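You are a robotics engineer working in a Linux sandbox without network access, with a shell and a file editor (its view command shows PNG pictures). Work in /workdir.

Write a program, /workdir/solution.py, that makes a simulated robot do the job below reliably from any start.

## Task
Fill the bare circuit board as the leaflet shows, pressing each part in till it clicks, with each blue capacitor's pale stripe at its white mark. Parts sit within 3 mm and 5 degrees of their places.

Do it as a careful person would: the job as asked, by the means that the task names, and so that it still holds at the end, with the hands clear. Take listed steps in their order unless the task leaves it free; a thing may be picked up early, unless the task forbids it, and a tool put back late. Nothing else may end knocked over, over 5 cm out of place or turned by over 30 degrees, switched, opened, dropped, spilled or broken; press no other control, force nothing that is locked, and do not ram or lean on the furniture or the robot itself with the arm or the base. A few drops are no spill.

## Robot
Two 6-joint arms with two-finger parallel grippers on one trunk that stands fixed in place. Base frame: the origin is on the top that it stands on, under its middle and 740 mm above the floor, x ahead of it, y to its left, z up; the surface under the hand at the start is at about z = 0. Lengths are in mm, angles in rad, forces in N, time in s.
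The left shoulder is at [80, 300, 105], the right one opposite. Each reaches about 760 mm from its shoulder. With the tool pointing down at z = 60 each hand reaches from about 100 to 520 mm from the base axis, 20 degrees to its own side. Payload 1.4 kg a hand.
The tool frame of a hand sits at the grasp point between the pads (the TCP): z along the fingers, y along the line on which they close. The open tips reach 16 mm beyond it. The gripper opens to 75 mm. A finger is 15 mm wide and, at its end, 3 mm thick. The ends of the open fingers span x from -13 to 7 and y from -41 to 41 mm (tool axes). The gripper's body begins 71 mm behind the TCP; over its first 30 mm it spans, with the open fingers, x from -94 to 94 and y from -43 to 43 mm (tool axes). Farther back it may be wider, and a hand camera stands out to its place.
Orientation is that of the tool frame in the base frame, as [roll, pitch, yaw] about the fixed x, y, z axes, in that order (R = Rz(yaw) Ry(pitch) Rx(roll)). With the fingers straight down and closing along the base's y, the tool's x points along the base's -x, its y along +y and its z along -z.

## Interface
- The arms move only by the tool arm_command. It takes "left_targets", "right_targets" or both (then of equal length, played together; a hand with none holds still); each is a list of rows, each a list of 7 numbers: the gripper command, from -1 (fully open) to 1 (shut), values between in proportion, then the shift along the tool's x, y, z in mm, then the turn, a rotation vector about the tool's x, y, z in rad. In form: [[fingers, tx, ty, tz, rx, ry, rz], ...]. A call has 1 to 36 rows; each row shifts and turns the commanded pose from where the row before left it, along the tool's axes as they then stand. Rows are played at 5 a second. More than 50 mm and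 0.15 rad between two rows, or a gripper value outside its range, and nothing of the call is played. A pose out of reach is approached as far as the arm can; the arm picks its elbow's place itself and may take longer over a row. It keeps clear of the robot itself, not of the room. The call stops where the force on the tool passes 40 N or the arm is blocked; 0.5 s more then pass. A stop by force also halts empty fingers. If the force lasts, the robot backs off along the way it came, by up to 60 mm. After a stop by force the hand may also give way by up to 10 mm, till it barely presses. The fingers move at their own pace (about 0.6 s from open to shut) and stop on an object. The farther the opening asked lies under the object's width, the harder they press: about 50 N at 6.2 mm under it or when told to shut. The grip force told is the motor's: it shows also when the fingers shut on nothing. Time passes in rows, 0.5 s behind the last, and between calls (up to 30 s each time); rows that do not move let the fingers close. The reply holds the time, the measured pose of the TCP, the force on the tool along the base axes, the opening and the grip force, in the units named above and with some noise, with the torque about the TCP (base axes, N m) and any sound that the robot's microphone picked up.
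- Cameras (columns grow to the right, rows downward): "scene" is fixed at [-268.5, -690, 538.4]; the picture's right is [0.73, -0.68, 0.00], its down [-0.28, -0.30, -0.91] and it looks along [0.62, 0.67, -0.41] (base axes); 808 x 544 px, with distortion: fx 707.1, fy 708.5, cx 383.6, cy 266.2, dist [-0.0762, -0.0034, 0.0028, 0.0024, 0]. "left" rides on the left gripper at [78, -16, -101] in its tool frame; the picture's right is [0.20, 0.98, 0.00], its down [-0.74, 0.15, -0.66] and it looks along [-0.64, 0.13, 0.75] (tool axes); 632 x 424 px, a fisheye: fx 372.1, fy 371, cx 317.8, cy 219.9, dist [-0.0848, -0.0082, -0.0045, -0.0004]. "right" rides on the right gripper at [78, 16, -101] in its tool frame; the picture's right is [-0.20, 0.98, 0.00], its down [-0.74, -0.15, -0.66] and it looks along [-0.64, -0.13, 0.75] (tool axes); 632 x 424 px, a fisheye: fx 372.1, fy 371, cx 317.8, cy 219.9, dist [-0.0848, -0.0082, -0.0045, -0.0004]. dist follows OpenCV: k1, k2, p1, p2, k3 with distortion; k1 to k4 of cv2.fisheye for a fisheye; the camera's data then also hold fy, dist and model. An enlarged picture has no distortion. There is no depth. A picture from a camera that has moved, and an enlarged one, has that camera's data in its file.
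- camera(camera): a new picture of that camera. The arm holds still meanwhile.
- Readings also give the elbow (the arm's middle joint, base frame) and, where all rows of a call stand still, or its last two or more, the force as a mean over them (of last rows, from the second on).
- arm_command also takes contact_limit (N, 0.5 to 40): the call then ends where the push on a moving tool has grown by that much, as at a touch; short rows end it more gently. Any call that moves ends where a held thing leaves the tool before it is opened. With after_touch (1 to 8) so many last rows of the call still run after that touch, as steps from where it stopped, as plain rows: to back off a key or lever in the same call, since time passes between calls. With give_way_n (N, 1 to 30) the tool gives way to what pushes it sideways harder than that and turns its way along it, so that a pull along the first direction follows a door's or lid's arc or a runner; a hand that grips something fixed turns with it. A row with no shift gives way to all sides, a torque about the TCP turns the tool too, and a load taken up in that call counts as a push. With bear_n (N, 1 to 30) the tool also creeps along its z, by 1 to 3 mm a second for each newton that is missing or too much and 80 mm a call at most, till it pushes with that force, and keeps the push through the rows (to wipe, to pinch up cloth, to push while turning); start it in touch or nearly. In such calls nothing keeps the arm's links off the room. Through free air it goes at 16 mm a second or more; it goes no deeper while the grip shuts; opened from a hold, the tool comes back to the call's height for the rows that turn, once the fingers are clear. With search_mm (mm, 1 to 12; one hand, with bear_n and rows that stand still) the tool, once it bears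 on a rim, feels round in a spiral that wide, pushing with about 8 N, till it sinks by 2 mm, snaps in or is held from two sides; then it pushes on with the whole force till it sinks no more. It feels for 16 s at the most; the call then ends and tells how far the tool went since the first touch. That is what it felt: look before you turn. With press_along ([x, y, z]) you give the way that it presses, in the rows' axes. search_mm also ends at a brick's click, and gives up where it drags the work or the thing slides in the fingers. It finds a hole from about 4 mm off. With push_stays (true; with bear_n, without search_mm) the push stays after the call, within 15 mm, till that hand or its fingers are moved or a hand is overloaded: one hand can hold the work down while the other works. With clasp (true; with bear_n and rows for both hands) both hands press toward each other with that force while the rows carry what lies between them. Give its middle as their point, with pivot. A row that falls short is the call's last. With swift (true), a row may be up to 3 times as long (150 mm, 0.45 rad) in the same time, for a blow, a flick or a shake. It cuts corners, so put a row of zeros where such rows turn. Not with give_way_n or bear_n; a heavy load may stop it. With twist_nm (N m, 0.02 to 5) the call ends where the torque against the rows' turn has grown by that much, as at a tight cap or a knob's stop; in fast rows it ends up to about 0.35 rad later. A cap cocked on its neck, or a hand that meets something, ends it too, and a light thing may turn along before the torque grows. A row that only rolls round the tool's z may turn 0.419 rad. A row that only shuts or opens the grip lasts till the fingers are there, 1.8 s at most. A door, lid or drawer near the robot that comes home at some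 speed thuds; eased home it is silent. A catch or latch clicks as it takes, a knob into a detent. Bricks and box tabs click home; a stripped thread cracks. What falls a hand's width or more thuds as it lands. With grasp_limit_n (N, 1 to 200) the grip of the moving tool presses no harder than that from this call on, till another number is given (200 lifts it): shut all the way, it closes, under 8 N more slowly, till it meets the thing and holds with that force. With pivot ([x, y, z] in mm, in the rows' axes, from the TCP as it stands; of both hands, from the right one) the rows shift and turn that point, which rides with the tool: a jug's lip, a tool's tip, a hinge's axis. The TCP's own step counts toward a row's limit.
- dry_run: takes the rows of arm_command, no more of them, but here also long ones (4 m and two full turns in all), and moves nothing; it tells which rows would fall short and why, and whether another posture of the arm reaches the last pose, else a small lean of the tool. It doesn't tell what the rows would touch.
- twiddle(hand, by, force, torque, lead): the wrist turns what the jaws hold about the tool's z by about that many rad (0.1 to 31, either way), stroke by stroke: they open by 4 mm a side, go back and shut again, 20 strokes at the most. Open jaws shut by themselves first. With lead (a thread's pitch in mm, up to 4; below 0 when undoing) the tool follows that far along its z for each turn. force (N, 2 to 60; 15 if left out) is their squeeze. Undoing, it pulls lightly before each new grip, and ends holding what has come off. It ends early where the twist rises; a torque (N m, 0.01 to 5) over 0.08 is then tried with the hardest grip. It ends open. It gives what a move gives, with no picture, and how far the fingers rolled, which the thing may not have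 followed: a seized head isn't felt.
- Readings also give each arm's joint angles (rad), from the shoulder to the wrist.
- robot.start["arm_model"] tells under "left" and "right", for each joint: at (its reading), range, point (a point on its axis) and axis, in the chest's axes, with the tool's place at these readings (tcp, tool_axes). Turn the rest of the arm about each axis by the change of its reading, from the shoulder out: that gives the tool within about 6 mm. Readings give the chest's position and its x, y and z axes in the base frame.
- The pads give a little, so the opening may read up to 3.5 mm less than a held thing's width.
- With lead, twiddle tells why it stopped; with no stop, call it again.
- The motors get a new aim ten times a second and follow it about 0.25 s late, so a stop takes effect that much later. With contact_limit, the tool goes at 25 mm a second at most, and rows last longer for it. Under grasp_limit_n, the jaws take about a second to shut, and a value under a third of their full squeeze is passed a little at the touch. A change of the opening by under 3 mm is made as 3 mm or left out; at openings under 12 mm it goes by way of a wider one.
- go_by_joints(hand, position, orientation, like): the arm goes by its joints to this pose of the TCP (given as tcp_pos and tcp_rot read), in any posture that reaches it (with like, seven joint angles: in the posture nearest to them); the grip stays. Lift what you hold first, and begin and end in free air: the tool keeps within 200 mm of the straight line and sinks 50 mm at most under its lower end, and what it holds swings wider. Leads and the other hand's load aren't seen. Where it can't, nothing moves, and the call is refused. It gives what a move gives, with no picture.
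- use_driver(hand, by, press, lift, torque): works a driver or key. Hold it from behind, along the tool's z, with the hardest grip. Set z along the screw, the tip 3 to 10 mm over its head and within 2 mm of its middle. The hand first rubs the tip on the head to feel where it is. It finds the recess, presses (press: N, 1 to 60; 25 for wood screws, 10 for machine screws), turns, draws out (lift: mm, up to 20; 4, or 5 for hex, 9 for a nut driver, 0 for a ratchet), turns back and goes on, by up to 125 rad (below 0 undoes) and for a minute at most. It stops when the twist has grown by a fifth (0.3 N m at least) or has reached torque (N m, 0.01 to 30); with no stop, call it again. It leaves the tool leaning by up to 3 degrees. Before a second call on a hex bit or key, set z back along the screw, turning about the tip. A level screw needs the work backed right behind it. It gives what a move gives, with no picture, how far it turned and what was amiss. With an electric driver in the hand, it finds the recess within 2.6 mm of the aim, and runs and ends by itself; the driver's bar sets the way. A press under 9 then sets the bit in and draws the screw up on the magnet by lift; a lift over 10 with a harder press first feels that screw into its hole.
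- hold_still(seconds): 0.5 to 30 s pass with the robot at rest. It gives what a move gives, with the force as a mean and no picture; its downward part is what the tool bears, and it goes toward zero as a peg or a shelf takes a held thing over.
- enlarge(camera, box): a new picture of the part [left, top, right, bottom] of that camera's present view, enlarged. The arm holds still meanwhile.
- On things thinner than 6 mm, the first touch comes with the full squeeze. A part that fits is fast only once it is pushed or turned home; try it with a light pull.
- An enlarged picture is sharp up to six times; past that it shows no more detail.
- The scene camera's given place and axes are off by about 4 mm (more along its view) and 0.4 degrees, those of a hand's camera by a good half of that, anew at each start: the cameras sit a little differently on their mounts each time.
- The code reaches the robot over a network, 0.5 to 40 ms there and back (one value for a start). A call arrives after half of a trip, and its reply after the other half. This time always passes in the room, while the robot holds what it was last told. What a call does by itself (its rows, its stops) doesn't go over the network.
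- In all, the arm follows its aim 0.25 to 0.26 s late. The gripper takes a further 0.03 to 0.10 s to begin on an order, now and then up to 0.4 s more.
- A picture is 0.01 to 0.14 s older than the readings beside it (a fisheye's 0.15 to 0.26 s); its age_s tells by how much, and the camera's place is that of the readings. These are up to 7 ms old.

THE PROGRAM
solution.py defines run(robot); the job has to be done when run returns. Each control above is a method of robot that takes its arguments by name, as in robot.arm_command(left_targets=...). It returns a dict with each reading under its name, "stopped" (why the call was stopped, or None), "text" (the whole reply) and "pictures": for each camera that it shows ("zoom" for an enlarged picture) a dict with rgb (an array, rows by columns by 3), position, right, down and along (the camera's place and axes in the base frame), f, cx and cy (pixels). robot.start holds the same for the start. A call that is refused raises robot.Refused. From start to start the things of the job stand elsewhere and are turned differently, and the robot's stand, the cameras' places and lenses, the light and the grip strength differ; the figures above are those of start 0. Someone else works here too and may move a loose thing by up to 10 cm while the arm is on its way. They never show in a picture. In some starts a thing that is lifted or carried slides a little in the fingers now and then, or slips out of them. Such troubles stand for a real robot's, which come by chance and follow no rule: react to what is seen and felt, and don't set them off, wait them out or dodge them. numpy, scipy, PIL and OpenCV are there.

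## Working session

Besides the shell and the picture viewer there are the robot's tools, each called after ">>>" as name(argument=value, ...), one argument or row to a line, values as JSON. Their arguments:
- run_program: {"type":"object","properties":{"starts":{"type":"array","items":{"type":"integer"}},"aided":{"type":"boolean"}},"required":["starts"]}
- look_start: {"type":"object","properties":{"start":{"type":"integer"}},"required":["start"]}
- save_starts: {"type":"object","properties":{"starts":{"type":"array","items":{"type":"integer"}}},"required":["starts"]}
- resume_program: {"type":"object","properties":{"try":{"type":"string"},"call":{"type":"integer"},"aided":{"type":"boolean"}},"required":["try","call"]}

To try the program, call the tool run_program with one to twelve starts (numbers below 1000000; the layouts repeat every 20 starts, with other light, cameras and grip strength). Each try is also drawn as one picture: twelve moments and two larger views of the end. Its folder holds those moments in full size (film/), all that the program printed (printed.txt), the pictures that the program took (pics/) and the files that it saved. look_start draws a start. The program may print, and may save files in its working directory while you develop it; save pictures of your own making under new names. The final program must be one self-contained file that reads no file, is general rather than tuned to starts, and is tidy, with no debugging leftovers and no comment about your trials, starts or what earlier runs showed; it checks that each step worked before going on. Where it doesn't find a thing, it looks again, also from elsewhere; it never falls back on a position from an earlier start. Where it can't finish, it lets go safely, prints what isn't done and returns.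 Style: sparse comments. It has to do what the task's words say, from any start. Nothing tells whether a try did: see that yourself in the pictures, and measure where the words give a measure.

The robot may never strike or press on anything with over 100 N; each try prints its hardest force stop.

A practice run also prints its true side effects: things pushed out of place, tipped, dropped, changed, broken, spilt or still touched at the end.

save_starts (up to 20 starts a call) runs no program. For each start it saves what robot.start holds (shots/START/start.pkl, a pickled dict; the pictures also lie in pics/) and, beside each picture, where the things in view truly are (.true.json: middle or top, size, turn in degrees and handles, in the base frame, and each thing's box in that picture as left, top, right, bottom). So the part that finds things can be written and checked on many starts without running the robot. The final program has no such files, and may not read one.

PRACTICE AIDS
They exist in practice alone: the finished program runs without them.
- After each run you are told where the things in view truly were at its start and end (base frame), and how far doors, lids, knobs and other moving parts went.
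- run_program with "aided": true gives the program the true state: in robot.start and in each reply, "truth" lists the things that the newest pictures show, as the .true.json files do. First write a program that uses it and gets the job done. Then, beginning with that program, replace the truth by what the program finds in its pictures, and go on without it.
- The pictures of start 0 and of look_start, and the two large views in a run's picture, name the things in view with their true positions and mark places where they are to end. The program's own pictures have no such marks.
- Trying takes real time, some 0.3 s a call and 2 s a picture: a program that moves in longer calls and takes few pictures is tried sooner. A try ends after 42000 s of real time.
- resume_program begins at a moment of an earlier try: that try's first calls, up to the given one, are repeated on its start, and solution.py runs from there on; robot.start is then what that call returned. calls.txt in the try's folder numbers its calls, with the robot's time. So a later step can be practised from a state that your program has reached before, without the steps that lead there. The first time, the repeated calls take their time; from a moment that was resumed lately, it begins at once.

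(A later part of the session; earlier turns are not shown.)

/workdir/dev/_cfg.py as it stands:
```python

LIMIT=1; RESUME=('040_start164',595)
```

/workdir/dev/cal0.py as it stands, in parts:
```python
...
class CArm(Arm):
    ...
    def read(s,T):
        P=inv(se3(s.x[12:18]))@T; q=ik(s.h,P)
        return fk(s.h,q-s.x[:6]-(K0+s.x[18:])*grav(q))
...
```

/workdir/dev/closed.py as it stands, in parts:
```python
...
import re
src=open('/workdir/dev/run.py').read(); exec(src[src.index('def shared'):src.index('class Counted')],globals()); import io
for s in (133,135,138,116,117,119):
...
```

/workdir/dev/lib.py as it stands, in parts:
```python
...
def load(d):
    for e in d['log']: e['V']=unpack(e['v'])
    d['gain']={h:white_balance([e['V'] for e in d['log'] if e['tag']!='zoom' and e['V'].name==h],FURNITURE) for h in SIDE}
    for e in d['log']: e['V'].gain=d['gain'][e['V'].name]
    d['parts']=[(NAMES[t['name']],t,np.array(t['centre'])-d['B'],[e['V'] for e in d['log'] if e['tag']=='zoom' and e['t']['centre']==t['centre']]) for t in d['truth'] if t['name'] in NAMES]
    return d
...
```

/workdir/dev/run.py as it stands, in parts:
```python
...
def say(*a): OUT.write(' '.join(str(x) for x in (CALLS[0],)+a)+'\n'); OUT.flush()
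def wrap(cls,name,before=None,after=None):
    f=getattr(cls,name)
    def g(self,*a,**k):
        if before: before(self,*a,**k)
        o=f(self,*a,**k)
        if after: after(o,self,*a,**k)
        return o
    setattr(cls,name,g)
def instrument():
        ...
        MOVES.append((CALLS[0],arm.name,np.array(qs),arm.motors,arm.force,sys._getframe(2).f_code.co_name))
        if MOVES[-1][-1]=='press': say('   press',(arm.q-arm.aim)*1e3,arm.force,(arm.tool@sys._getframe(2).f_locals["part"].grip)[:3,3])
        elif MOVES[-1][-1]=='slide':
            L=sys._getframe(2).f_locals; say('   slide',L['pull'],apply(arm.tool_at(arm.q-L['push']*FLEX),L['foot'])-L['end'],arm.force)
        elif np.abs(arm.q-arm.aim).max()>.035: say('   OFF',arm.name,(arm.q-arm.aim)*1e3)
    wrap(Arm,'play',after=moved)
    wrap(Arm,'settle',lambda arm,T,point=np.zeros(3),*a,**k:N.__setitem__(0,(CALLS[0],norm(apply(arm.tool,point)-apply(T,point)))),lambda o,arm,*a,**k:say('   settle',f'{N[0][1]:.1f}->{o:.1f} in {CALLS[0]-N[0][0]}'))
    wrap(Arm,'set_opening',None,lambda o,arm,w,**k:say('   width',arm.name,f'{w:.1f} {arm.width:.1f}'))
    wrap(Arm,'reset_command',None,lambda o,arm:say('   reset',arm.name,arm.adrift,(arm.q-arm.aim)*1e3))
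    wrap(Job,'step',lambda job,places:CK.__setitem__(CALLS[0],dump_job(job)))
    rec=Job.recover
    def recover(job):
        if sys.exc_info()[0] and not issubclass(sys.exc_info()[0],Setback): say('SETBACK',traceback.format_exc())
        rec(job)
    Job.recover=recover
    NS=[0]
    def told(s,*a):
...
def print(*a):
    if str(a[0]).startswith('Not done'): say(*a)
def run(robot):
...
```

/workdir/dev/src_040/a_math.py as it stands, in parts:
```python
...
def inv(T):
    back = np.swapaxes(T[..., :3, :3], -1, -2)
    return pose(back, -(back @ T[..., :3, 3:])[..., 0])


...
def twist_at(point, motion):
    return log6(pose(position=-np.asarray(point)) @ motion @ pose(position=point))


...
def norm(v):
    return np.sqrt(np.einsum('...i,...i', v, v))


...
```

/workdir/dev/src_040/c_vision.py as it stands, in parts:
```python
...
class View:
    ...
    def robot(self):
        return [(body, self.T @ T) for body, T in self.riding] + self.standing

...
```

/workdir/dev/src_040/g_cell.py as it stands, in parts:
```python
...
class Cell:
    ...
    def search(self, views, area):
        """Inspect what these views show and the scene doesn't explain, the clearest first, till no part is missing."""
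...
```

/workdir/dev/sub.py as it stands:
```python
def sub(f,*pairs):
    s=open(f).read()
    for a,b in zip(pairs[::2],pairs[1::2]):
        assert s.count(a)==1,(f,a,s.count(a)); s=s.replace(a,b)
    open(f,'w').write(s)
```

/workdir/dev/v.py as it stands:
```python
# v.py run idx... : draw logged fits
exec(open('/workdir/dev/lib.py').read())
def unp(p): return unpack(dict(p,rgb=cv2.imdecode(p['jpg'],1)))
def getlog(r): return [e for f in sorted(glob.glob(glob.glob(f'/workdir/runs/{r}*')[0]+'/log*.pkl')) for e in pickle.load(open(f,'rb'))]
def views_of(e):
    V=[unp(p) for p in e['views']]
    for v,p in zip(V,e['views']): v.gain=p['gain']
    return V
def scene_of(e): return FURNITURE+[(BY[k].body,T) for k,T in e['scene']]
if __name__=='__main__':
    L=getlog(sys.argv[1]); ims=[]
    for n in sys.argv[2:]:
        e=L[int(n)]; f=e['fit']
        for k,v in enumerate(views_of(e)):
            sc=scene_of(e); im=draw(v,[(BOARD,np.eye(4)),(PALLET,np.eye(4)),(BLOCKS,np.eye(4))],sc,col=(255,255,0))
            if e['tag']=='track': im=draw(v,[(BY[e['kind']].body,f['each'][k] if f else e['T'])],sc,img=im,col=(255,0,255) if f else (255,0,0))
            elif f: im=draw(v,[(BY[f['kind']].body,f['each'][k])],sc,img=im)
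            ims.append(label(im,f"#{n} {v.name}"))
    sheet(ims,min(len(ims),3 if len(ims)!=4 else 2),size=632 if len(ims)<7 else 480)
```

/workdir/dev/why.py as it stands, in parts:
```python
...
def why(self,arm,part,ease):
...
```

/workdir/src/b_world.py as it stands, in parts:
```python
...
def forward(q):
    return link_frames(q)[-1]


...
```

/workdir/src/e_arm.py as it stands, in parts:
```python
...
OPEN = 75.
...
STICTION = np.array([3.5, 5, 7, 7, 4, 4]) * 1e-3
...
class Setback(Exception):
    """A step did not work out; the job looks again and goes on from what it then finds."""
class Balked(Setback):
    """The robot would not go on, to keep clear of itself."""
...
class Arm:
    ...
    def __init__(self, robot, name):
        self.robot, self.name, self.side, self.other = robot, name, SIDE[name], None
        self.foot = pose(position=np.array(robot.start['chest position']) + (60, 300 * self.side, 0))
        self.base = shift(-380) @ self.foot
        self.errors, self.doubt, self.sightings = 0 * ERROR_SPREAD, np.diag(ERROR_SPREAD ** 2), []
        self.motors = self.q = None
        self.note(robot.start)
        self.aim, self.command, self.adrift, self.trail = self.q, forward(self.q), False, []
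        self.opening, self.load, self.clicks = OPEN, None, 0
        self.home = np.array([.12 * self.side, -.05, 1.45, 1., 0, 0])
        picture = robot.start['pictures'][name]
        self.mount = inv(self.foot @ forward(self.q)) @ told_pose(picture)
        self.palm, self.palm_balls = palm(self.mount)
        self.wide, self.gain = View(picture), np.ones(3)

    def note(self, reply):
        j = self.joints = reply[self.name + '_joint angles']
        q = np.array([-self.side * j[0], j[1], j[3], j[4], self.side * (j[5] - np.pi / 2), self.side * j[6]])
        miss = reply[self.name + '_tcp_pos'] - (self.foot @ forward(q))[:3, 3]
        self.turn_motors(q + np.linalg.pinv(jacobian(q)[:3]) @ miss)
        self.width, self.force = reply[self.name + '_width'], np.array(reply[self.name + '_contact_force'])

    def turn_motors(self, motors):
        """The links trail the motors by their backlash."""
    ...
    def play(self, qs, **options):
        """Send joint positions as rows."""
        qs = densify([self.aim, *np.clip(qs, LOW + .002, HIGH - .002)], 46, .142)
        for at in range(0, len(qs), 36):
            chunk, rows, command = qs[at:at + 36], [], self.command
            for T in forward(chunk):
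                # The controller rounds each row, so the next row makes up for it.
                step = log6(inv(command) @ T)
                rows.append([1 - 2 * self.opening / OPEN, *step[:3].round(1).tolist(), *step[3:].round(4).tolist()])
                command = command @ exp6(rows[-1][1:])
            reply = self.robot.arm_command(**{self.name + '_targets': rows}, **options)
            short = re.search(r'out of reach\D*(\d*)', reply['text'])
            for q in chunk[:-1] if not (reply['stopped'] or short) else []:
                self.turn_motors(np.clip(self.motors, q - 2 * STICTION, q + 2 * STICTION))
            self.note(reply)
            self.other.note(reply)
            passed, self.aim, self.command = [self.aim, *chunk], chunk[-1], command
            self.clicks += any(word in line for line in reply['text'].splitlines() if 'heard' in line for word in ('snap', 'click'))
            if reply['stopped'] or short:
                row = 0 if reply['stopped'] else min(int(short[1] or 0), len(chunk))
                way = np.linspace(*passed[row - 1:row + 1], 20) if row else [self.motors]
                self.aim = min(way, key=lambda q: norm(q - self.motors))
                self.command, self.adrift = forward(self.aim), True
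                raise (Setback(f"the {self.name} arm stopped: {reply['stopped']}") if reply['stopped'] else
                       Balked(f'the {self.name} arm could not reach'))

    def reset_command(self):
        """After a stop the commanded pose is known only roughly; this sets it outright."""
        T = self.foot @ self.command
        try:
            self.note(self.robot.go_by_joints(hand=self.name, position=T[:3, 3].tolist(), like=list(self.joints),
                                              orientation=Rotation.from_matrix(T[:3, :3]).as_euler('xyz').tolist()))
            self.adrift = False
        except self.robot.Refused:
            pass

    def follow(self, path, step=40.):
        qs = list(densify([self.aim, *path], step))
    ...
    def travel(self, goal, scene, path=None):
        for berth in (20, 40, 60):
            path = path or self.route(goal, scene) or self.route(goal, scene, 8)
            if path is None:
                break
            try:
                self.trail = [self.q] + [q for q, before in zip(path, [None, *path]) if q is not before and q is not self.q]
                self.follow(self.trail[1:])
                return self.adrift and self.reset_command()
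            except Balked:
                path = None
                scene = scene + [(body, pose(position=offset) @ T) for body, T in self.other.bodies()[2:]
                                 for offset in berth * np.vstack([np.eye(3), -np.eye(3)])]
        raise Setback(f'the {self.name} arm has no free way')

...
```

```bash
cd /workdir && cat > dev/homeoff.py <<'E'
import pickle,sys,glob,numpy as np
np.set_printoptions(precision=0,suppress=True,linewidth=200)
for d in sorted(glob.glob(f'/workdir/runs/{sys.argv[1]}*')):
    M=pickle.load(open(d+'/moves.pkl','rb')); print(d[-12:],[l.split()[0]+l.split()[2][0] for l in open(d+'/trace.txt') if ' reset ' in l])
    for h in ('left','right'):
        out=''
        for a in range(0,M[-1][0],int(sys.argv[2])):
            E=[(m[2][-1]-m[3])*1e3 for m in M if m[1]==h and a<=m[0]<a+int(sys.argv[2]) and m[-1]=='follow']
            if len(E)>2: out+=f' {a}:'+','.join(f'{x:.0f}' for x in np.median(E,0))
        print('  ',h,out)
E
python dev/homeoff.py 040_start165 100;  python dev/homeoff.py 037_start138 200; python dev/homeoff.py 040_start162 200; awk '$1>=533 && $1<=545' runs/040_start165/trace.txt | cut -c1-400
```

```text
040_start165 ['538l']
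   left  0:-0,0,-1,1,-0,-0 100:-0,3,-3,3,1,2 200:1,4,-4,5,-0,0 300:1,1,-2,2,1,-1 400:-0,0,3,-0,0,0 500:0,3,-3,-1,1,0 600:1,9,-6,1,-1,2 700:1,4,-1,-2,-1,-2 800:0,1,-1,-2,-1,-1 900:1,2,-2,-0,-2,-0 1000:1,1,-3,-1,-0,-0 1100:-0,5,3,-2,-1,3
   right  0:-1,1,1,0,-1,-0 100:2,2,2,-3,-0,-1 200:0,4,2,-1,1,-0 300:2,1,4,-7,-3,0 400:4,4,2,-3,-6,0 500:1,6,-7,-1,-11,-1 600:-4,1,-1,-11,-10,-3 700:-0,-9,-3,-9,5,-5 800:-4,1,9,-19,-13,13 900:-1,2,5,-15,-10,3 1000:-4,-5,2,-13,4,-4 1100:-1,3,-5,-11,-8,-2
037_start138 ['910r']
   left  0:-0,0,3,-3,-1,0 200:-2,1,3,-8,0,3 400:0,-2,-0,-1,-0,2 600:-0,-2,3,-4,-1,2 800:1,-10,13,-10,4,3 1000:1,-8,14,-16,2,1
   right  0:2,2,2,-1,-1,0 200:0,2,1,-1,-0,-0 400:-1,5,-1,-2,2,-0 600:-2,5,-3,-2,0,1 800:0,4,-3,4,1,-1 1000:1,-0,-5,2,1,-1
040_start162 []
   left  0:0,2,-2,0,0,0 200:-0,4,-2,2,-0,-0 400:1,-1,1,0,-0,-4 600:1,-2,-0,1,-1,-2 800:1,0,-5,-2,-1,1 1000:-0,2,-4,-1,0,-1
   right  0:1,1,-2,1,-1,0 200:0,4,-3,1,-1,2 400:-0,6,-4,2,-1,1 600:-0,10,-5,3,-7,-2 800:2,-1,-2,3,-4,-4 1000:2,2,-2,2,-7,-5
533    fit #76 e0.71 c0.57 [ 0.8 -0.3  1.  -1.7  1.2 -1.4]
533 plan resistor 0.7 lr 3.1 1s
533  hand_over t=1066
534    ! left stopped in row 25 (left hand): the held thing left the tool; the commanded pose is now the measured one ['stopped in row 25 (left hand): the held thing left the tool; the commanded pose is now the measured one']
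534 SETBACK the left arm stopped: stopped in row 25 (left hand): the held thing left the tool; the commanded pose is now the measured one
534  recover t=1072
535    width right 15.0 14.9
536    width left 0.0 0.0
536  find_again t=1075
538    reset left False [ 6.9 -5.5  4.6 -4.2 -8.5  3.8]
```

```bash
cd /workdir && python dev/homeoff.py 036_start113 200;  python dev/homeoff.py 039_start153 200; python dev/homeoff.py 035_start110 200;  python dev/homeoff.py 040_start163 300; python - <<'E'
import pickle,numpy as np
np.set_printoptions(precision=0,suppress=True,linewidth=200)
for d,h,a,b in (('040_start165','right',380,720),('037_start138','left',780,1000)):
  for m in pickle.load(open(f'/workdir/runs/{d}/moves.pkl','rb')):
    if m[1]==h and a<m[0]<b and np.abs(np.abs(m[2][-1])-[.12,.05,1.45,1,0,0]).max()<.02: print(d,m[0],m[-1],(m[2][-1]-m[3])*1e3)
E
```

```text
036_start113 ['192l', '221l', '242l', '263l', '284l', '306l']
   left  0:-0,1,0,-1,2,2 200:-1,3,1,-1,2,1 400:1,4,-0,-1,-0,-1 600:1,-1,1,-4,-0,-2 800:3,-1,3,-5,-4,-2 1000:1,2,-3,2,-5,-2
   right  0:-2,-1,3,-3,2,1 200:-1,-2,4,-4,-0,0 400:-2,3,2,-6,2,2 600:-2,-0,8,-10,3,1 800:-1,0,3,-7,1,0 1000:-1,-0,12,-13,2,2
039_start153 ['194r', '280r', '1476r']
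   left  0:0,0,2,-1,0,0 200:1,3,-2,-3,2,0 400:-1,5,-3,-1,1,-0 600:-1,-0,-0,0,4,0 800:-1,3,-1,0,4,-1 1000:-0,2,-3,0,1,-1 1200:1,7,-5,2,-1,-1 1400:0,-5,3,-7,-1,2
   right  0:-0,-0,2,-1,-0,-2 200:-1,2,1,0,0,1 400:0,1,1,-1,0,-1 600:1,3,0,2,-2,-1 800:2,3,0,2,-0,-3 1000:1,1,-1,4,-3,-3 1200:2,2,-7,7,-3,-1 1400:3,3,-7,7,-4,-0
035_start110 ['726l']
   left  0:0,2,2,-1,-0,-2 200:1,3,0,-1,-3,-1 400:0,1,6,-5,-1,0 600:-0,-2,3,-5,-0,-0 800:1,-2,-1,1,-3,-2 1000:0,-3,6,-8,2,4 1200:-3,-1,-2,-8,4,3
   right  0:-1,-0,2,-2,-1,-0 200:-2,4,-2,-3,3,-0 400:-1,2,-6,0,0,0 600:-1,4,-5,-5,-5,-3 800:-3,4,-9,-8,-9,-3 1000:-4,-1,-12,-0,-5,-3 1200:-9,-0,-2,-14,-0,7
040_start163 []
   left  0:-1,1,-1,4,-1,-0 300:0,1,-4,3,-0,-3 600:-0,-2,-2,4,-5,-1 900:-0,5,-7,5,-3,-5
   right  0:1,3,-0,-0,1,-1 300:0,3,-1,-4,0,1 600:-2,3,-3,2,4,-0 900:-3,1,3,-1,4,-2
040_start165 405 follow [ -0.  -8.   2.  -4. -12.   5.]
040_start165 421 follow [ 4. -4.  4. -2. -4.  5.]
040_start165 460 follow [-3.  4. -3.  3.  0. -2.]
040_start165 521 follow [ -2. -10.   1.  -8.   2.  -3.]
040_start165 535 set_opening [ -3. -10.   1.  -9.   2.  -3.]
040_start165 665 follow [ -8. -18.   5. -14.   9.  -7.]
037_start138 824 follow [  9. -18.  16.  -9.  -2.  -5.]
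037_start138 896 follow [  6. -18.  20. -11.  -3.   2.]
037_start138 907 set_opening [  7. -19.  20. -10.  -3.   2.]
037_start138 993 follow [  7. -19.  14. -10.   5.   0.]
```

```bash
cd /workdir && cat > /tmp/h.py <<'E'
exec(open('/workdir/dev/why.py').read())
np.set_printoptions(precision=1,suppress=True,linewidth=200)
import matplotlib; matplotlib.use('Agg'); import matplotlib.pyplot as P
E
python /tmp/h.py 2>&1 | tail -1; cat > /tmp/h.py <<'E'
exec(open('/workdir/dev/why.py').read())
np.set_printoptions(precision=1,suppress=True,linewidth=200)
for d,h in (('037_start138','left'),('040_start165','right'),('036_start113','right'),('035_start110','right')):
    M=[m for m in pickle.load(open(f'/workdir/runs/{d}/moves.pkl','rb')) if m[1]==h]
    E=[]
    for p,m in zip(M,M[1:]):
        if m[-1]!='follow' or len(m[2])<6: continue
        sg=np.clip((m[2][-1]-m[2][-6])/.02,-1,1)
        E.append((m[0],*twist_at(forward(m[2][-1])[:3,3],forward(m[3]+sg*STICTION*.7)@inv(forward(m[2][-1])))*np.repeat([1,1e3],3)))
    E=np.array(E); print(d,h)
    for i in range(0,len(E),16): print('  ',int(E[i,0]),np.median(E[i:i+16,1:],0))
E
python /tmp/h.py
```

```text
ModuleNotFoundError: No module named 'matplotlib'
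037_start138 left
   3 [-0.1  0.4 -0.   1.7  1.4  0. ]
   39 [-0.4  0.  -0.2  1.6  1.7 -0. ]
   156 [-0.2  0.4 -0.3  2.7  2.3  0.2]
   209 [ 0.1  0.1 -0.3  4.   1.2  0.9]
   331 [-0.5  0.1 -1.3  2.3  4.  -1.9]
   515 [ 0.1  0.1 -1.3  3.3  2.  -1.4]
   648 [ 0.5  0.2 -0.8  3.9  0.9 -1.9]
   779 [-0.4  0.2 -0.2  0.7  6.9 -4. ]
   894 [-0.1 -0.7 -1.2  4.4 12.8 -4.6]
   987 [ 0.3 -1.8 -1.2  3.8 10.9 -5.2]
040_start165 right
   4 [-0.3 -0.1 -0.3 -1.2  0.6  1.8]
   80 [-0.  -0.2 -0.1 -0.3 -0.8  0.7]
   113 [ 0.1 -0.3  0.4  0.3  2.1 -0.7]
   193 [ 0.4 -0.2  0.9  0.6 -0.1 -0.9]
   306 [ 0.3  0.3  0.6  3.7  3.1 -1. ]
   421 [-0.4 -0.4 -0.5  2.1 10.9  0.5]
   686 [-2.8 -0.3 -2.  -2.9 17.2  3.8]
   837 [-2.8 -0.7 -1.  -2.8 19.3  3.3]
   955 [-3.3  0.1 -3.3 -2.8 21.1  4.7]
   1100 [-3.5 -0.3 -3.5 -3.1 19.   3.1]
036_start113 right
   4 [-0.6  0.2 -0.1 -2.2  2.6  0.7]
   80 [ 0.   0.   0.1 -1.3  2.7 -0.2]
   111 [ 0.1  0.2  0.1 -3.6  3.1 -0.4]
   239 [ 0.1  0.3 -0.  -0.   4.3  0.7]
   334 [-0.8 -0.1  0.3 -3.9  2.7 -0.1]
   469 [-0.4 -0.3  0.8 -3.7  2.6  0.5]
   611 [-0.3  0.1  0.6 -4.2  2.7 -0.1]
   818 [-0.5 -0.4 -0.2 -3.4  7.4  0.1]
   910 [-0.3  0.4  0.2 -3.1  6.   0.2]
   1055 [-0.6 -0.   0.3 -3.3  5.9 -0.8]
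035_start110 right
   4 [-0.1 -0.1 -0.5 -0.4  2.4  0.6]
   85 [-0.4  0.2 -0.5  0.1  3.9  2.1]
   117 [ 0.2 -0.   0.  -0.6  2.8  2.1]
   181 [-0.3 -0.4 -0.4 -0.2  2.8  0.2]
   245 [-0.4 -0.2 -0.1 -1.4  2.   0. ]
   357 [-0.4 -0.1 -0.6  0.5  0.4  1.2]
   555 [-0.8 -0.4 -0.  -0.2  1.8  1.3]
   708 [-4.6  0.5 -2.8  2.  16.7  7.7]
   888 [-4.4  0.9 -4.  -2.6 17.3  9.3]
   1159 [-4.6  1.7 -3.7 -1.3 16.5  7.2]
   1325 [ 0.1  1.6 -3.3 -3.8 16.2  9.2]
```

```bash
cd /workdir && grep -B1 -A1 go_by runs/040_start165/calls.txt runs/039_start153/calls.txt; cat > /tmp/e.py <<'E'
exec(open('dev/sub.py').read())
sub('src/e_arm.py', """        self.motors = self.q = None
        self.note(robot.start)
""", """        self.motors, self.q, self.clicks = None, None, 0
        self.note(robot.start)
""", "self.opening, self.load, self.clicks = OPEN, None, 0", "self.opening, self.load = OPEN, None",
"""np.array(reply[self.name + '_contact_force'])
""", """np.array(reply[self.name + '_contact_force'])
        self.clicks += bool(re.search('heard.*(snap|click)', reply.get('text', '')))
""", """            self.clicks += any(word in line for line in reply['text'].splitlines() if 'heard' in line for word in ('snap', 'click'))
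            if reply['stopped'] or short:
                row = 0 if reply['stopped'] else min(int(short[1] or 0), len(chunk))
                way = np.linspace(*passed[row - 1:row + 1], 20) if row else [self.motors]
                self.aim = min(way, key=lambda q: norm(q - self.motors))
                self.command, self.adrift = forward(self.aim), True
                raise (Setback(f"the {self.name} arm stopped: {reply['stopped']}") if reply['stopped'] else
                       Balked(f'the {self.name} arm could not reach'))

    def reset_command(self):
        \"\"\"After a stop the commanded pose is known only roughly; this sets it outright.\"\"\"
""", """            if reply['stopped']:
                for arm in (self, self.other):
                    arm.halt_at(arm.motors)
                raise Setback(f"the {self.name} arm stopped: {reply['stopped']}")
            if short:
                row = min(int(short[1] or 0), len(chunk))
                way = np.linspace(*passed[row - 1:row + 1], 20) if row else [self.motors]
                self.halt_at(min(way, key=lambda q: norm(q - self.motors)))
                raise Balked(f'the {self.name} arm could not reach')

    def halt_at(self, q):
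        self.aim, self.command, self.adrift = q, forward(q), True

    def reset_command(self):
        \"\"\"After a stop or many rows the commanded pose is known only roughly; this sets it outright.\"\"\"
""", """        try:
            self.note(self.robot.go_by_joints(hand=self.name, position=T[:3, 3].tolist(), like=list(self.joints),
                                              orientation=Rotation.from_matrix(T[:3, :3]).as_euler('xyz').tolist()))
            self.adrift = False
        except self.robot.Refused:
            pass
""", """        with contextlib.suppress(self.robot.Refused):
            reply = self.robot.go_by_joints(hand=self.name, position=T[:3, 3].tolist(), like=list(self.joints),
                                            orientation=Rotation.from_matrix(T[:3, :3]).as_euler('xyz').tolist())
            self.note(reply)
            self.other.note(reply)
            self.adrift = False
""", "return self.adrift and self.reset_command()", "return (self.adrift or self.parked) and self.reset_command()")
sub('dev/run.py', "wrap(Arm,'reset_command',None,lambda o,arm:say(", "wrap(Arm,'reset_command',None,lambda o,arm:(arm.adrift or not arm.parked or np.abs(arm.q-arm.aim).max()>.015) and say(")
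E
python /tmp/e.py; grep -n "\.force\b" src/*.py; awk '$1>=634 && $1<=790' runs/040_start161/trace.txt | grep -v "settle\|sight\|  fit" | cut -c1-130
```

```text
runs/040_start165/calls.txt-537 1080.2 s arm_command
runs/040_start165/calls.txt:538 1081.0 s go_by_joints
runs/040_start165/calls.txt-539 1081.0 s camera
--
runs/039_start153/calls.txt-193 482.8 s arm_command
runs/039_start153/calls.txt:194 483.6 s go_by_joints
runs/039_start153/calls.txt-195 483.6 s camera
--
runs/039_start153/calls.txt-279 671.9 s arm_command
runs/039_start153/calls.txt:280 672.7 s go_by_joints
runs/039_start153/calls.txt-281 672.7 s enlarge
--
runs/039_start153/calls.txt-1475 2685.9 s arm_command
runs/039_start153/calls.txt:1476 2686.6 s go_by_joints
src/e_arm.py:91:        self.width, self.force = reply[self.name + '_width'], np.array(reply[self.name + '_contact_force'])
634 plan capacitor 0 r 0.3 6s
634  pick t=1297
644    width right 0.0 30.0
646 plan capacitor 0.7 r 0.0 1s
646  insert t=1320
654   peck [0.1 2.3 8. ] [0.1 2.2 8.4] [ 0.5 -2.1 -0.8]  2 T(39.0 -19.0 64.0) tilt 0
657   peck [0.6 0.3 5.5] [0.6 0.3 5.5] [-0.1  0.3  0.2]  2 T(41.0 -21.0 61.0) tilt 2
658    press [  0.  -26.5 -16.6   2.9  27.7   2.5] [-1.1 -1.2  4.4] [ 42.  -21.1  38.4]
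659    press [ -0.  -49.4 -34.3   4.9  50.5   4.5] [-1.5 -0.1 10.7] [ 42.6 -21.6  37.6]
661   probe [-0.5  0.2  5.8] [-0.5  0.2  5.5] [-0.2  1.7  0.3]  2 T(41.0 -21.0 61.0) tilt 3
662    press [ 0.   1.2 -5.1  7.4  6.6  2.3] [-3.  -1.3 -1.3] [ 41.8 -20.5  39.1]
663    slide [0. 0. 0.] [1.  0.4 0.5] [1.4 0.6 3.9]
664    slide [-0.4 -0.2  0. ] [0.7 0.3 0.3] [0.7 0.  3.6]
665    slide [-0.7 -0.3  0. ] [0.5 0.3 0.5] [1.3 0.9 2.9]
666    slide [-1.1 -0.5  0. ] [0.3 0.1 0.4] [0.2 1.1 1.6]
667    slide [-1.4 -0.7  0. ] [ 0.2 -0.   0.6] [1.8 0.7 4.7]
668    slide [-1.8 -0.8  0. ] [0.2 0.  0.7] [2.5 1.3 4.3]
669    slide [-2.2 -1.   0. ] [-0.7 -0.4  0.4] [1.  0.  2.6]
670    slide [-2.5 -1.2  0. ] [-0.6 -0.4  0.5] [0.7 0.9 2.9]
671    slide [-2.9 -1.3  0. ] [1.1 0.4 0.4] [-0.9 -0.4  2.6]
673   peck [-0.5  0.2  5.8] [-0.5  0.3  5.5] [-0.2  1.7  0.5]  2 T(40.0 -21.0 61.0) tilt 3
674    press [  0.  -26.5 -17.6   1.8  28.7   1.7] [0.2 1.3 6.7] [ 40.5 -21.3  38.4]
675    press [  0.  -49.3 -35.6   5.3  53.8   4. ] [-1.6 -0.6 11. ] [ 40.6 -21.7  37.9]
677   probe [-0.8  0.   5.9] [-0.8  0.1  5.6] [-0.4  2.1  0.2]  2 T(40.0 -21.0 61.0) tilt 3
678    press [ 0.  -1.6 -3.5  3.3  5.6  1. ] [-0.8 -1.3  0.3] [ 40.4 -20.8  39.5]
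679    slide [0. 0. 0.] [-0.5 -0.1  0.4] [2.1 0.5 4.7]
680    slide [ 0.4 -0.1  0. ] [-0.2 -0.3  0.3] [1.1 0.  4.5]
681    slide [ 0.8 -0.2  0. ] [ 0.1 -0.4  0.3] [0.2 0.7 5. ]
682    slide [ 1.2 -0.2  0. ] [ 0.1 -0.3  0.2] [-2.2 -1.5  2.5]
683    slide [ 1.6 -0.3  0. ] [ 0.3 -0.7  0.2] [-1.7  0.3  1.4]
684    slide [ 2.  -0.3  0. ] [ 0.6 -0.8  0.3] [0.8 1.8 4.2]
685    slide [ 2.4 -0.3  0. ] [ 1.8 -1.5  0.2] [-5.  -0.4  1.3]
686    slide [ 2.4 -0.3  0. ] [ 0.7 -1.1  0.3] [0.  0.  2.4]
688   peck [-0.6  0.1  5.6] [-0.6  0.1  5.6] [-0.1  0.2  0. ]  2 T(40.0 -21.0 61.0) tilt 1
689    press [  0.  -28.2 -17.5  -2.3  26.6   0.8] [-0.1 -0.1  6.5] [ 41.9 -22.6  38.7]
690    press [  0.  -49.1 -36.2  -1.   51.    5.5] [-1.9 -0.4  9.9] [ 41.3 -23.1  37.5]
692   probe [-0.7  0.1  5.6] [-0.7  0.1  5.6] [-0.1  0.2 -0. ]  2 T(40.0 -21.0 61.0) tilt 1
693    press [ 0.   1.7 -7.6  5.8  6.5  0.9] [-0.3 -0.8 -0.3] [ 41.3 -21.6  39.5]
699   lift [-0.6  0.1  5.8] [-0.6  0.2  5.6] [-0.2  0.8  0.3]  2 T(40.0 -21.0 62.0) tilt 1
705   lift [-0.7  0.1  6. ] [-0.7  0.1  5.7] [-0.3  1.3  0.4]  2 T(40.0 -21.0 63.0) tilt 1
707    slide [0. 0. 0.] [-0.6  0.3  0.5] [ 0.4 -0.7  4.1]
708    slide [ 0.4 -0.1  0. ] [-0.5  0.3  0.4] [-1.9  0.3  3. ]
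709    slide [ 0.8 -0.2  0. ] [-0.3  0.1  0.5] [-0.8  0.6  3.1]
710    slide [ 1.2 -0.3  0. ] [-0.3  0.1  0.5] [-2.   0.6  3.8]
711    slide [ 1.5 -0.4  0. ] [-0.1 -0.1  0.5] [-1.2 -0.4  3.4]
712    slide [ 1.9 -0.5  0. ] [ 0.  -0.   0.5] [-1.3 -0.4  4.4]
713    slide [ 2.3 -0.6  0. ] [-0.   0.2  0.5] [-2.5 -1.5  2.7]
714    slide [ 2.7 -0.7  0. ] [0.3 0.2 0.5] [-1.5 -0.4  4.6]
715    slide [ 3.1 -0.8  0. ] [ 0.7 -0.2  0.5] [-1.7  0.9  2.8]
716    slide [ 3.5 -0.9  0. ] [ 0.9 -0.7  0.4] [-4.  -1.   3.3]
717    slide [ 3.9 -0.9  0. ] [ 1.3 -0.9  0.4] [-2.7  1.7  4.2]
718    slide [ 4.3 -0.9  0. ] [-0.6 -0.8  0.4] [-0.7 -0.4  3. ]
720   peck [-0.4  0.1  5.6] [-0.4  0.2  5.4] [-0.2  0.9  0.4]  2 T(40.0 -21.0 61.0) tilt 1
721    press [  0.1 -28.1 -16.2   0.   27.6   1. ] [-1.8 -2.1  5. ] [ 42.3 -23.5  38.8]
722    press [  0.1 -49.5 -35.6   1.8  51.6   1.8] [ 0.   0.4 12.4] [ 42.6 -23.9  38. ]
724   probe [-0.3  0.1  5.6] [-0.3  0.1  5.5] [-0.2  0.7  0.2]  2 T(40.0 -21.0 61.0) tilt 1
725    press [ 0.  -0.9 -4.   4.8  8.2  1.9] [-0.3  0.6  0. ] [ 42.  -22.2  39.6]
726    slide [0. 0. 0.] [-0.1 -0.1  0.3] [2.5 1.2 3.7]
727    slide [ 0.4 -0.1  0. ] [0.1 0.  0. ] [0.4 0.5 3.8]
728    slide [ 0.8 -0.3  0. ] [0.1 0.2 0.1] [1.  0.4 4.5]
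729    slide [ 1.1 -0.5  0. ] [0.1 0.2 0.1] [-1.   0.4  2.9]
730    slide [ 1.5 -0.7  0. ] [ 0.1 -0.1 -0.1] [-1.9  0.2  3.3]
731    slide [ 1.8 -0.8  0. ] [ 0.2 -0.   0.1] [-0.6  0.6  2.5]
732    slide [ 2.2 -1.   0. ] [0.2 0.  0.1] [-0.2  1.9  4.1]
733    slide [ 2.6 -1.1  0. ] [-0.1 -0.1  0. ] [-2.8  0.7  3.1]
734    slide [ 2.9 -1.3  0. ] [ 0.4 -0.9  0.1] [-1.4  2.1  3.7]
735    slide [ 3.3 -1.3  0. ] [ 0.7 -1.2  0.2] [-2.4  2.2  3.5]
736    slide [ 3.7 -1.4  0. ] [ 0.6 -1.3  0.2] [-3.8  0.6  2.6]
737    slide [ 4.1 -1.4  0. ] [ 0.7 -1.3  0.1] [-3.1  0.8  3.1]
738    slide [ 4.5 -1.4  0. ] [-1.  -0.6  0. ] [0.4 1.8 3. ]
740   peck [-0.3  0.1  5.6] [-0.3  0.1  5.5] [0.4 0.4 0.1]  2 T(40.0 -21.0 61.0) tilt 1
741    press [  0.1 -27.1 -18.   -2.   27.7   1.5] [-0.6 -0.9  5.9] [ 42.6 -23.8  38.6]
742    press [  0.1 -50.2 -34.9  -1.7  53.3   2.6] [-1.1  0.3 11. ] [ 42.  -24.3  37.8]
744   probe [-0.1  0.1  5.6] [-0.1  0.1  5.5] [ 0.5  0.  -0.1]  2 T(40.0 -21.0 61.0) tilt 1
745    press [ 1.2 -1.  -4.3  3.2  7.5  1.5] [-1.8 -0.8  0. ] [ 41.7 -22.2  39.6]
746    slide [0. 0. 0.] [0.1 0.3 0.5] [0.2 0.3 3.1]
747    slide [ 0.3 -0.2  0. ] [0.1 0.3 0.4] [0.5 0.1 4.1]
748    slide [ 0.7 -0.4  0. ] [ 0.2 -0.1  0.4] [0.3 0.1 3.8]
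749    slide [ 1.1 -0.6  0. ] [ 0.1 -0.   0.1] [-2.6 -0.3  2.3]
750    slide [ 1.4 -0.7  0. ] [0.2 0.1 0.1] [-1.8  0.5  2. ]
751    slide [ 1.8 -0.9  0. ] [ 0.1 -0.1  0.1] [-0.8  0.8  2.7]
752    slide [ 2.2 -1.   0. ] [ 0.6 -0.2  0.1] [-2.9 -0.2  2.8]
753    slide [ 2.5 -1.2  0. ] [ 0.5 -0.2  0.1] [-2.1  1.6  3.4]
754    slide [ 2.9 -1.3  0. ] [ 0.6 -0.7 -0. ] [-1.5  1.3  3.3]
755    slide [ 3.3 -1.4  0. ] [ 1.  -1.4 -0.1] [-3.5  0.2  4.5]
756    slide [ 3.7 -1.4  0. ] [ 2.5 -1.2 -0.4] [-4.4  0.8  3.5]
757    slide [ 4.1 -1.5  0. ] [ 2.4 -1.2 -0.6] [-4.7  0.8  2.3]
758    slide [ 4.5 -1.5  0. ] [ 2.5 -1.3 -0.7] [-4.8  1.   2.3]
759    slide [ 4.9 -1.5  0. ] [ 2.3 -1.4 -0.6] [-5.1  0.   1.8]
760    slide [ 5.3 -1.5  0. ] [ 0.4 -0.6 -0.6] [-1.1  0.6  1.6]
762   peck [1.3 0.1 4.9] [1.3 0.1 4.9] [0.3 0.1 0.1]  2 T(41.0 -21.0 61.0) tilt 1
769   lift [1.4 0.1 4.9] [1.4 0.1 4.9] [ 0.4 -0.   0.1]  2 T(41.0 -21.0 61.0) tilt 1
773   lift [1.3 0.1 5.1] [1.3 0.1 5. ] [0.3 0.6 0.1]  2 T(43.0 -21.0 62.0) tilt 1
775    slide [0. 0. 0.] [ 1.5  0.4 -0.3] [0.9 0.4 2.9]
776    slide [-0.4 -0.1  0. ] [0.8 0.8 0.1] [1.2 1.1 2.8]
777    slide [-0.8 -0.2  0. ] [ 0.   0.7 -0.1] [-1.  -0.4  2.1]
778    slide [-1.1 -0.4  0. ] [ 0.   0.6 -0.2] [0.1 0.9 3.8]
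779    slide [-1.5 -0.6  0. ] [-0.1  0.6 -0.1] [0.7 1.  2.1]
780    slide [-1.8 -0.7  0. ] [-0.   0.5 -0.1] [0.9 0.8 4.9]
781    slide [-2.2 -0.9  0. ] [-0.   0.5 -0.1] [ 0.3 -0.3  2.9]
782    slide [-2.6 -1.1  0. ] [-0.1  0.6 -0. ] [1.9 2.1 4.5]
783    slide [-2.9 -1.2  0. ] [-0.3  0.5 -0.2] [3.6 2.1 3.7]
784    slide [-3.3 -1.4  0. ] [-0.7  0.3 -0.3] [2.7 2.2 1.8]
785    slide [-3.7 -1.6  0. ] [-0.4  0.7 -0.2] [3.4 1.2 2.6]
786    slide [-4.  -1.8  0. ] [-0.4  0.8 -0.2] [3.2 2.  3.7]
787    slide [-4.4 -2.   0. ] [-0.7  1.  -0.3] [1.9 1.6 1.9]
788    slide [-4.7 -2.2  0. ] [-0.5  0.8 -0.1] [4.  1.9 2.4]
789    slide [-5.  -2.4  0. ] [-0.3  0.7 -0.2] [4.3 3.  3.2]
790    slide [-5.4 -2.6  0. ] [1.9 2.  0. ] [-0.8  0.   4. ]
```

```bash
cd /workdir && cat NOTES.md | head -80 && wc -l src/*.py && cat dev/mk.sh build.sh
```

```text
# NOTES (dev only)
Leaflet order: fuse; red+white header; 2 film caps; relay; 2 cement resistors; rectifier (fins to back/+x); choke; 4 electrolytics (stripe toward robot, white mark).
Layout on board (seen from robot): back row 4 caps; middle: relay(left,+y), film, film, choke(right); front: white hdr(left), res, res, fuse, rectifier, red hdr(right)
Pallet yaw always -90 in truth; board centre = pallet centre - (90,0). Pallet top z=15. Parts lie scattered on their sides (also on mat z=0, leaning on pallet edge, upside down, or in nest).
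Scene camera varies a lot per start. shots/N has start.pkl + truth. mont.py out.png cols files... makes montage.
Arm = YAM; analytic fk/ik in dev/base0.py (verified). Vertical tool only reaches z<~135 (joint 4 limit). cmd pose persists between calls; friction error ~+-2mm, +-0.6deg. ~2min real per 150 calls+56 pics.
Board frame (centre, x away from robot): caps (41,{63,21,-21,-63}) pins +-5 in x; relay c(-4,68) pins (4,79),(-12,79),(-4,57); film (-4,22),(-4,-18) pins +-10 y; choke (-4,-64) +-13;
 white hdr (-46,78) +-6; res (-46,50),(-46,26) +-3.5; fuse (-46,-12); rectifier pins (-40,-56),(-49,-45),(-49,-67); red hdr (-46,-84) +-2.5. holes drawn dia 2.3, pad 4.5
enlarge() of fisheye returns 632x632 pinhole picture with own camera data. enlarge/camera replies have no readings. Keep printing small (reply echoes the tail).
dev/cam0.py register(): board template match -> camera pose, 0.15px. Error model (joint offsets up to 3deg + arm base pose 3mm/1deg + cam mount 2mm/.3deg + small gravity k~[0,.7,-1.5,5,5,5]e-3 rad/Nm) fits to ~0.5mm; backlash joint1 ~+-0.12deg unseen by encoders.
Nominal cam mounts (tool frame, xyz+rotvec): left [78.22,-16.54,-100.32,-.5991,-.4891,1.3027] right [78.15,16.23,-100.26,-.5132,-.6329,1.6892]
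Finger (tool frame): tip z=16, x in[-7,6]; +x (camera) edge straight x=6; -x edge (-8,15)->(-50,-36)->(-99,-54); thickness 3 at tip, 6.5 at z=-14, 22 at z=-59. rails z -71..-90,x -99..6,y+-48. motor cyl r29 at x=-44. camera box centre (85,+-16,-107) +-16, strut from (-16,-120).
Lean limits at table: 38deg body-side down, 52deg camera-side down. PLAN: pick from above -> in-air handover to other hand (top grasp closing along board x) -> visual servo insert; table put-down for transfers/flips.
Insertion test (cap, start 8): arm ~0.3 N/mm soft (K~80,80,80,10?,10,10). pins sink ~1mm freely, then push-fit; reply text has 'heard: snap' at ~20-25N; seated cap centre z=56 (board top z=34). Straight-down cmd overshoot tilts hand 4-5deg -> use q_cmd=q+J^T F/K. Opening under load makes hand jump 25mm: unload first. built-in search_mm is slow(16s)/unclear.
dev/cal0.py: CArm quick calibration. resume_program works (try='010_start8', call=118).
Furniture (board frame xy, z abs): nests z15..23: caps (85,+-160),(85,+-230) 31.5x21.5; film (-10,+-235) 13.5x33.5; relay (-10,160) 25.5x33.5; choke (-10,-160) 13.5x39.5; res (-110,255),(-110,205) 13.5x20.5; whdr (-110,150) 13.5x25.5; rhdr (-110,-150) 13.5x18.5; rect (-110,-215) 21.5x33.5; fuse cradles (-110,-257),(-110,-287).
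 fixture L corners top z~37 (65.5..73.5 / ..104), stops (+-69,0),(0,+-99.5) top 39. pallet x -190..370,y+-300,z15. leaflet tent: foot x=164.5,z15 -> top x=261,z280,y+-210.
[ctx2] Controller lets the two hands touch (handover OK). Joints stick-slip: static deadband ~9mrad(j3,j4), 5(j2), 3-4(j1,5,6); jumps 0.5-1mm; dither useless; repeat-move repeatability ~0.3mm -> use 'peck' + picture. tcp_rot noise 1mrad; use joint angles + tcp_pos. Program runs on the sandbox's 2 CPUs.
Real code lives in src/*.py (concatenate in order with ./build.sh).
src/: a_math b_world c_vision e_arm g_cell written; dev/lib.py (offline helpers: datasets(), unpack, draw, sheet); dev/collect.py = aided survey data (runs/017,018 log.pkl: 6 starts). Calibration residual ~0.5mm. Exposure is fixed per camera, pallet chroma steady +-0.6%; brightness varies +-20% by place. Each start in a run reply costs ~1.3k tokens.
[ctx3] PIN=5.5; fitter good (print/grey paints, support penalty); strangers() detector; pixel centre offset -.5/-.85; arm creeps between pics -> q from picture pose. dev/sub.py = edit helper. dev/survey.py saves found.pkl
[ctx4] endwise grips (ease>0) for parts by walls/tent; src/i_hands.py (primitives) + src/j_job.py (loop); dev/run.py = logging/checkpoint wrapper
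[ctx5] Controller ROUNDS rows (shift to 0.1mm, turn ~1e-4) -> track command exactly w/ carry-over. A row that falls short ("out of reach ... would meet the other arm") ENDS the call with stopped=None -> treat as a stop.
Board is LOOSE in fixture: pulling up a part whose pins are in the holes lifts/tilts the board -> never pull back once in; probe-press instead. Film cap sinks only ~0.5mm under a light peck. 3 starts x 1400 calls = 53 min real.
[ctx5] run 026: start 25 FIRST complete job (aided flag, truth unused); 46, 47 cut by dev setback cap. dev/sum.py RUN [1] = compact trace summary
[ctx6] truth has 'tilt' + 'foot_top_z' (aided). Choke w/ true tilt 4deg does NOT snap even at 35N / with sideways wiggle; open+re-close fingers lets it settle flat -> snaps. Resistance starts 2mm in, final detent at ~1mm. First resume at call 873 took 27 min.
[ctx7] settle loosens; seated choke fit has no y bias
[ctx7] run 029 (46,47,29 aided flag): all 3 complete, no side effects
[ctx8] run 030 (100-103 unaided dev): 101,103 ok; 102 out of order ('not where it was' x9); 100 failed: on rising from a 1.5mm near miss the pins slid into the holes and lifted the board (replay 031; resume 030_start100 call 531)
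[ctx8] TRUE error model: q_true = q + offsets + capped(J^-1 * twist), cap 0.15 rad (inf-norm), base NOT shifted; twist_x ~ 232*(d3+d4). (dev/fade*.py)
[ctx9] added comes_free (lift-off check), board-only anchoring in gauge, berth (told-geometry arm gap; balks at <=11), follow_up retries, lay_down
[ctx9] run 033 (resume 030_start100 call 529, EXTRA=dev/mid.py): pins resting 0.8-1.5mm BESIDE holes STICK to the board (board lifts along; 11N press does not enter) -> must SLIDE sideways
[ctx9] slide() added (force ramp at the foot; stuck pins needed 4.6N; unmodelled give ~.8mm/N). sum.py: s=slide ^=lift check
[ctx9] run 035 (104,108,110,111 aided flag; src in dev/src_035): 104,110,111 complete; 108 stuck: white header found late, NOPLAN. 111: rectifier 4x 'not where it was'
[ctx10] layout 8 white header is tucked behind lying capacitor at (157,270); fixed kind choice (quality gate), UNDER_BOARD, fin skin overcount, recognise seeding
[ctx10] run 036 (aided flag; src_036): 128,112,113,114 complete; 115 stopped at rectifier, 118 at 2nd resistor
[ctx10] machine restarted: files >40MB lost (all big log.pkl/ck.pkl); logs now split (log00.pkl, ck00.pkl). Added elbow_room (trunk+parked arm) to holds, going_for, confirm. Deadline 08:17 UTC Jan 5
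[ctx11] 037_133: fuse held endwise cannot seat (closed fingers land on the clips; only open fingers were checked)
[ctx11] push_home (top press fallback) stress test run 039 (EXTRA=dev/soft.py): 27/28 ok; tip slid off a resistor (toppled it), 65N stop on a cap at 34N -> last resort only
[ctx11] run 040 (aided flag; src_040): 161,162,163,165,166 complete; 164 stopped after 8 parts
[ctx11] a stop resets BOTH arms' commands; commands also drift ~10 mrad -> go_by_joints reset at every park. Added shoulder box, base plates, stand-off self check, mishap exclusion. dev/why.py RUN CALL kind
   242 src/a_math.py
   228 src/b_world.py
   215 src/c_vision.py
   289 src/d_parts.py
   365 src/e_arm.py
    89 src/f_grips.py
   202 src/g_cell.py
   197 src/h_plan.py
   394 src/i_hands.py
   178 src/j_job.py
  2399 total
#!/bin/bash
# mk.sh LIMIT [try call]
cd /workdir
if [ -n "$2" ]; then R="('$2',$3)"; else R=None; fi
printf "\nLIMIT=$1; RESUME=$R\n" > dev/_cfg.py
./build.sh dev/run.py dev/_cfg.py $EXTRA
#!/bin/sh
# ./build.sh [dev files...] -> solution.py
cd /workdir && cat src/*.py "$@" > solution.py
```

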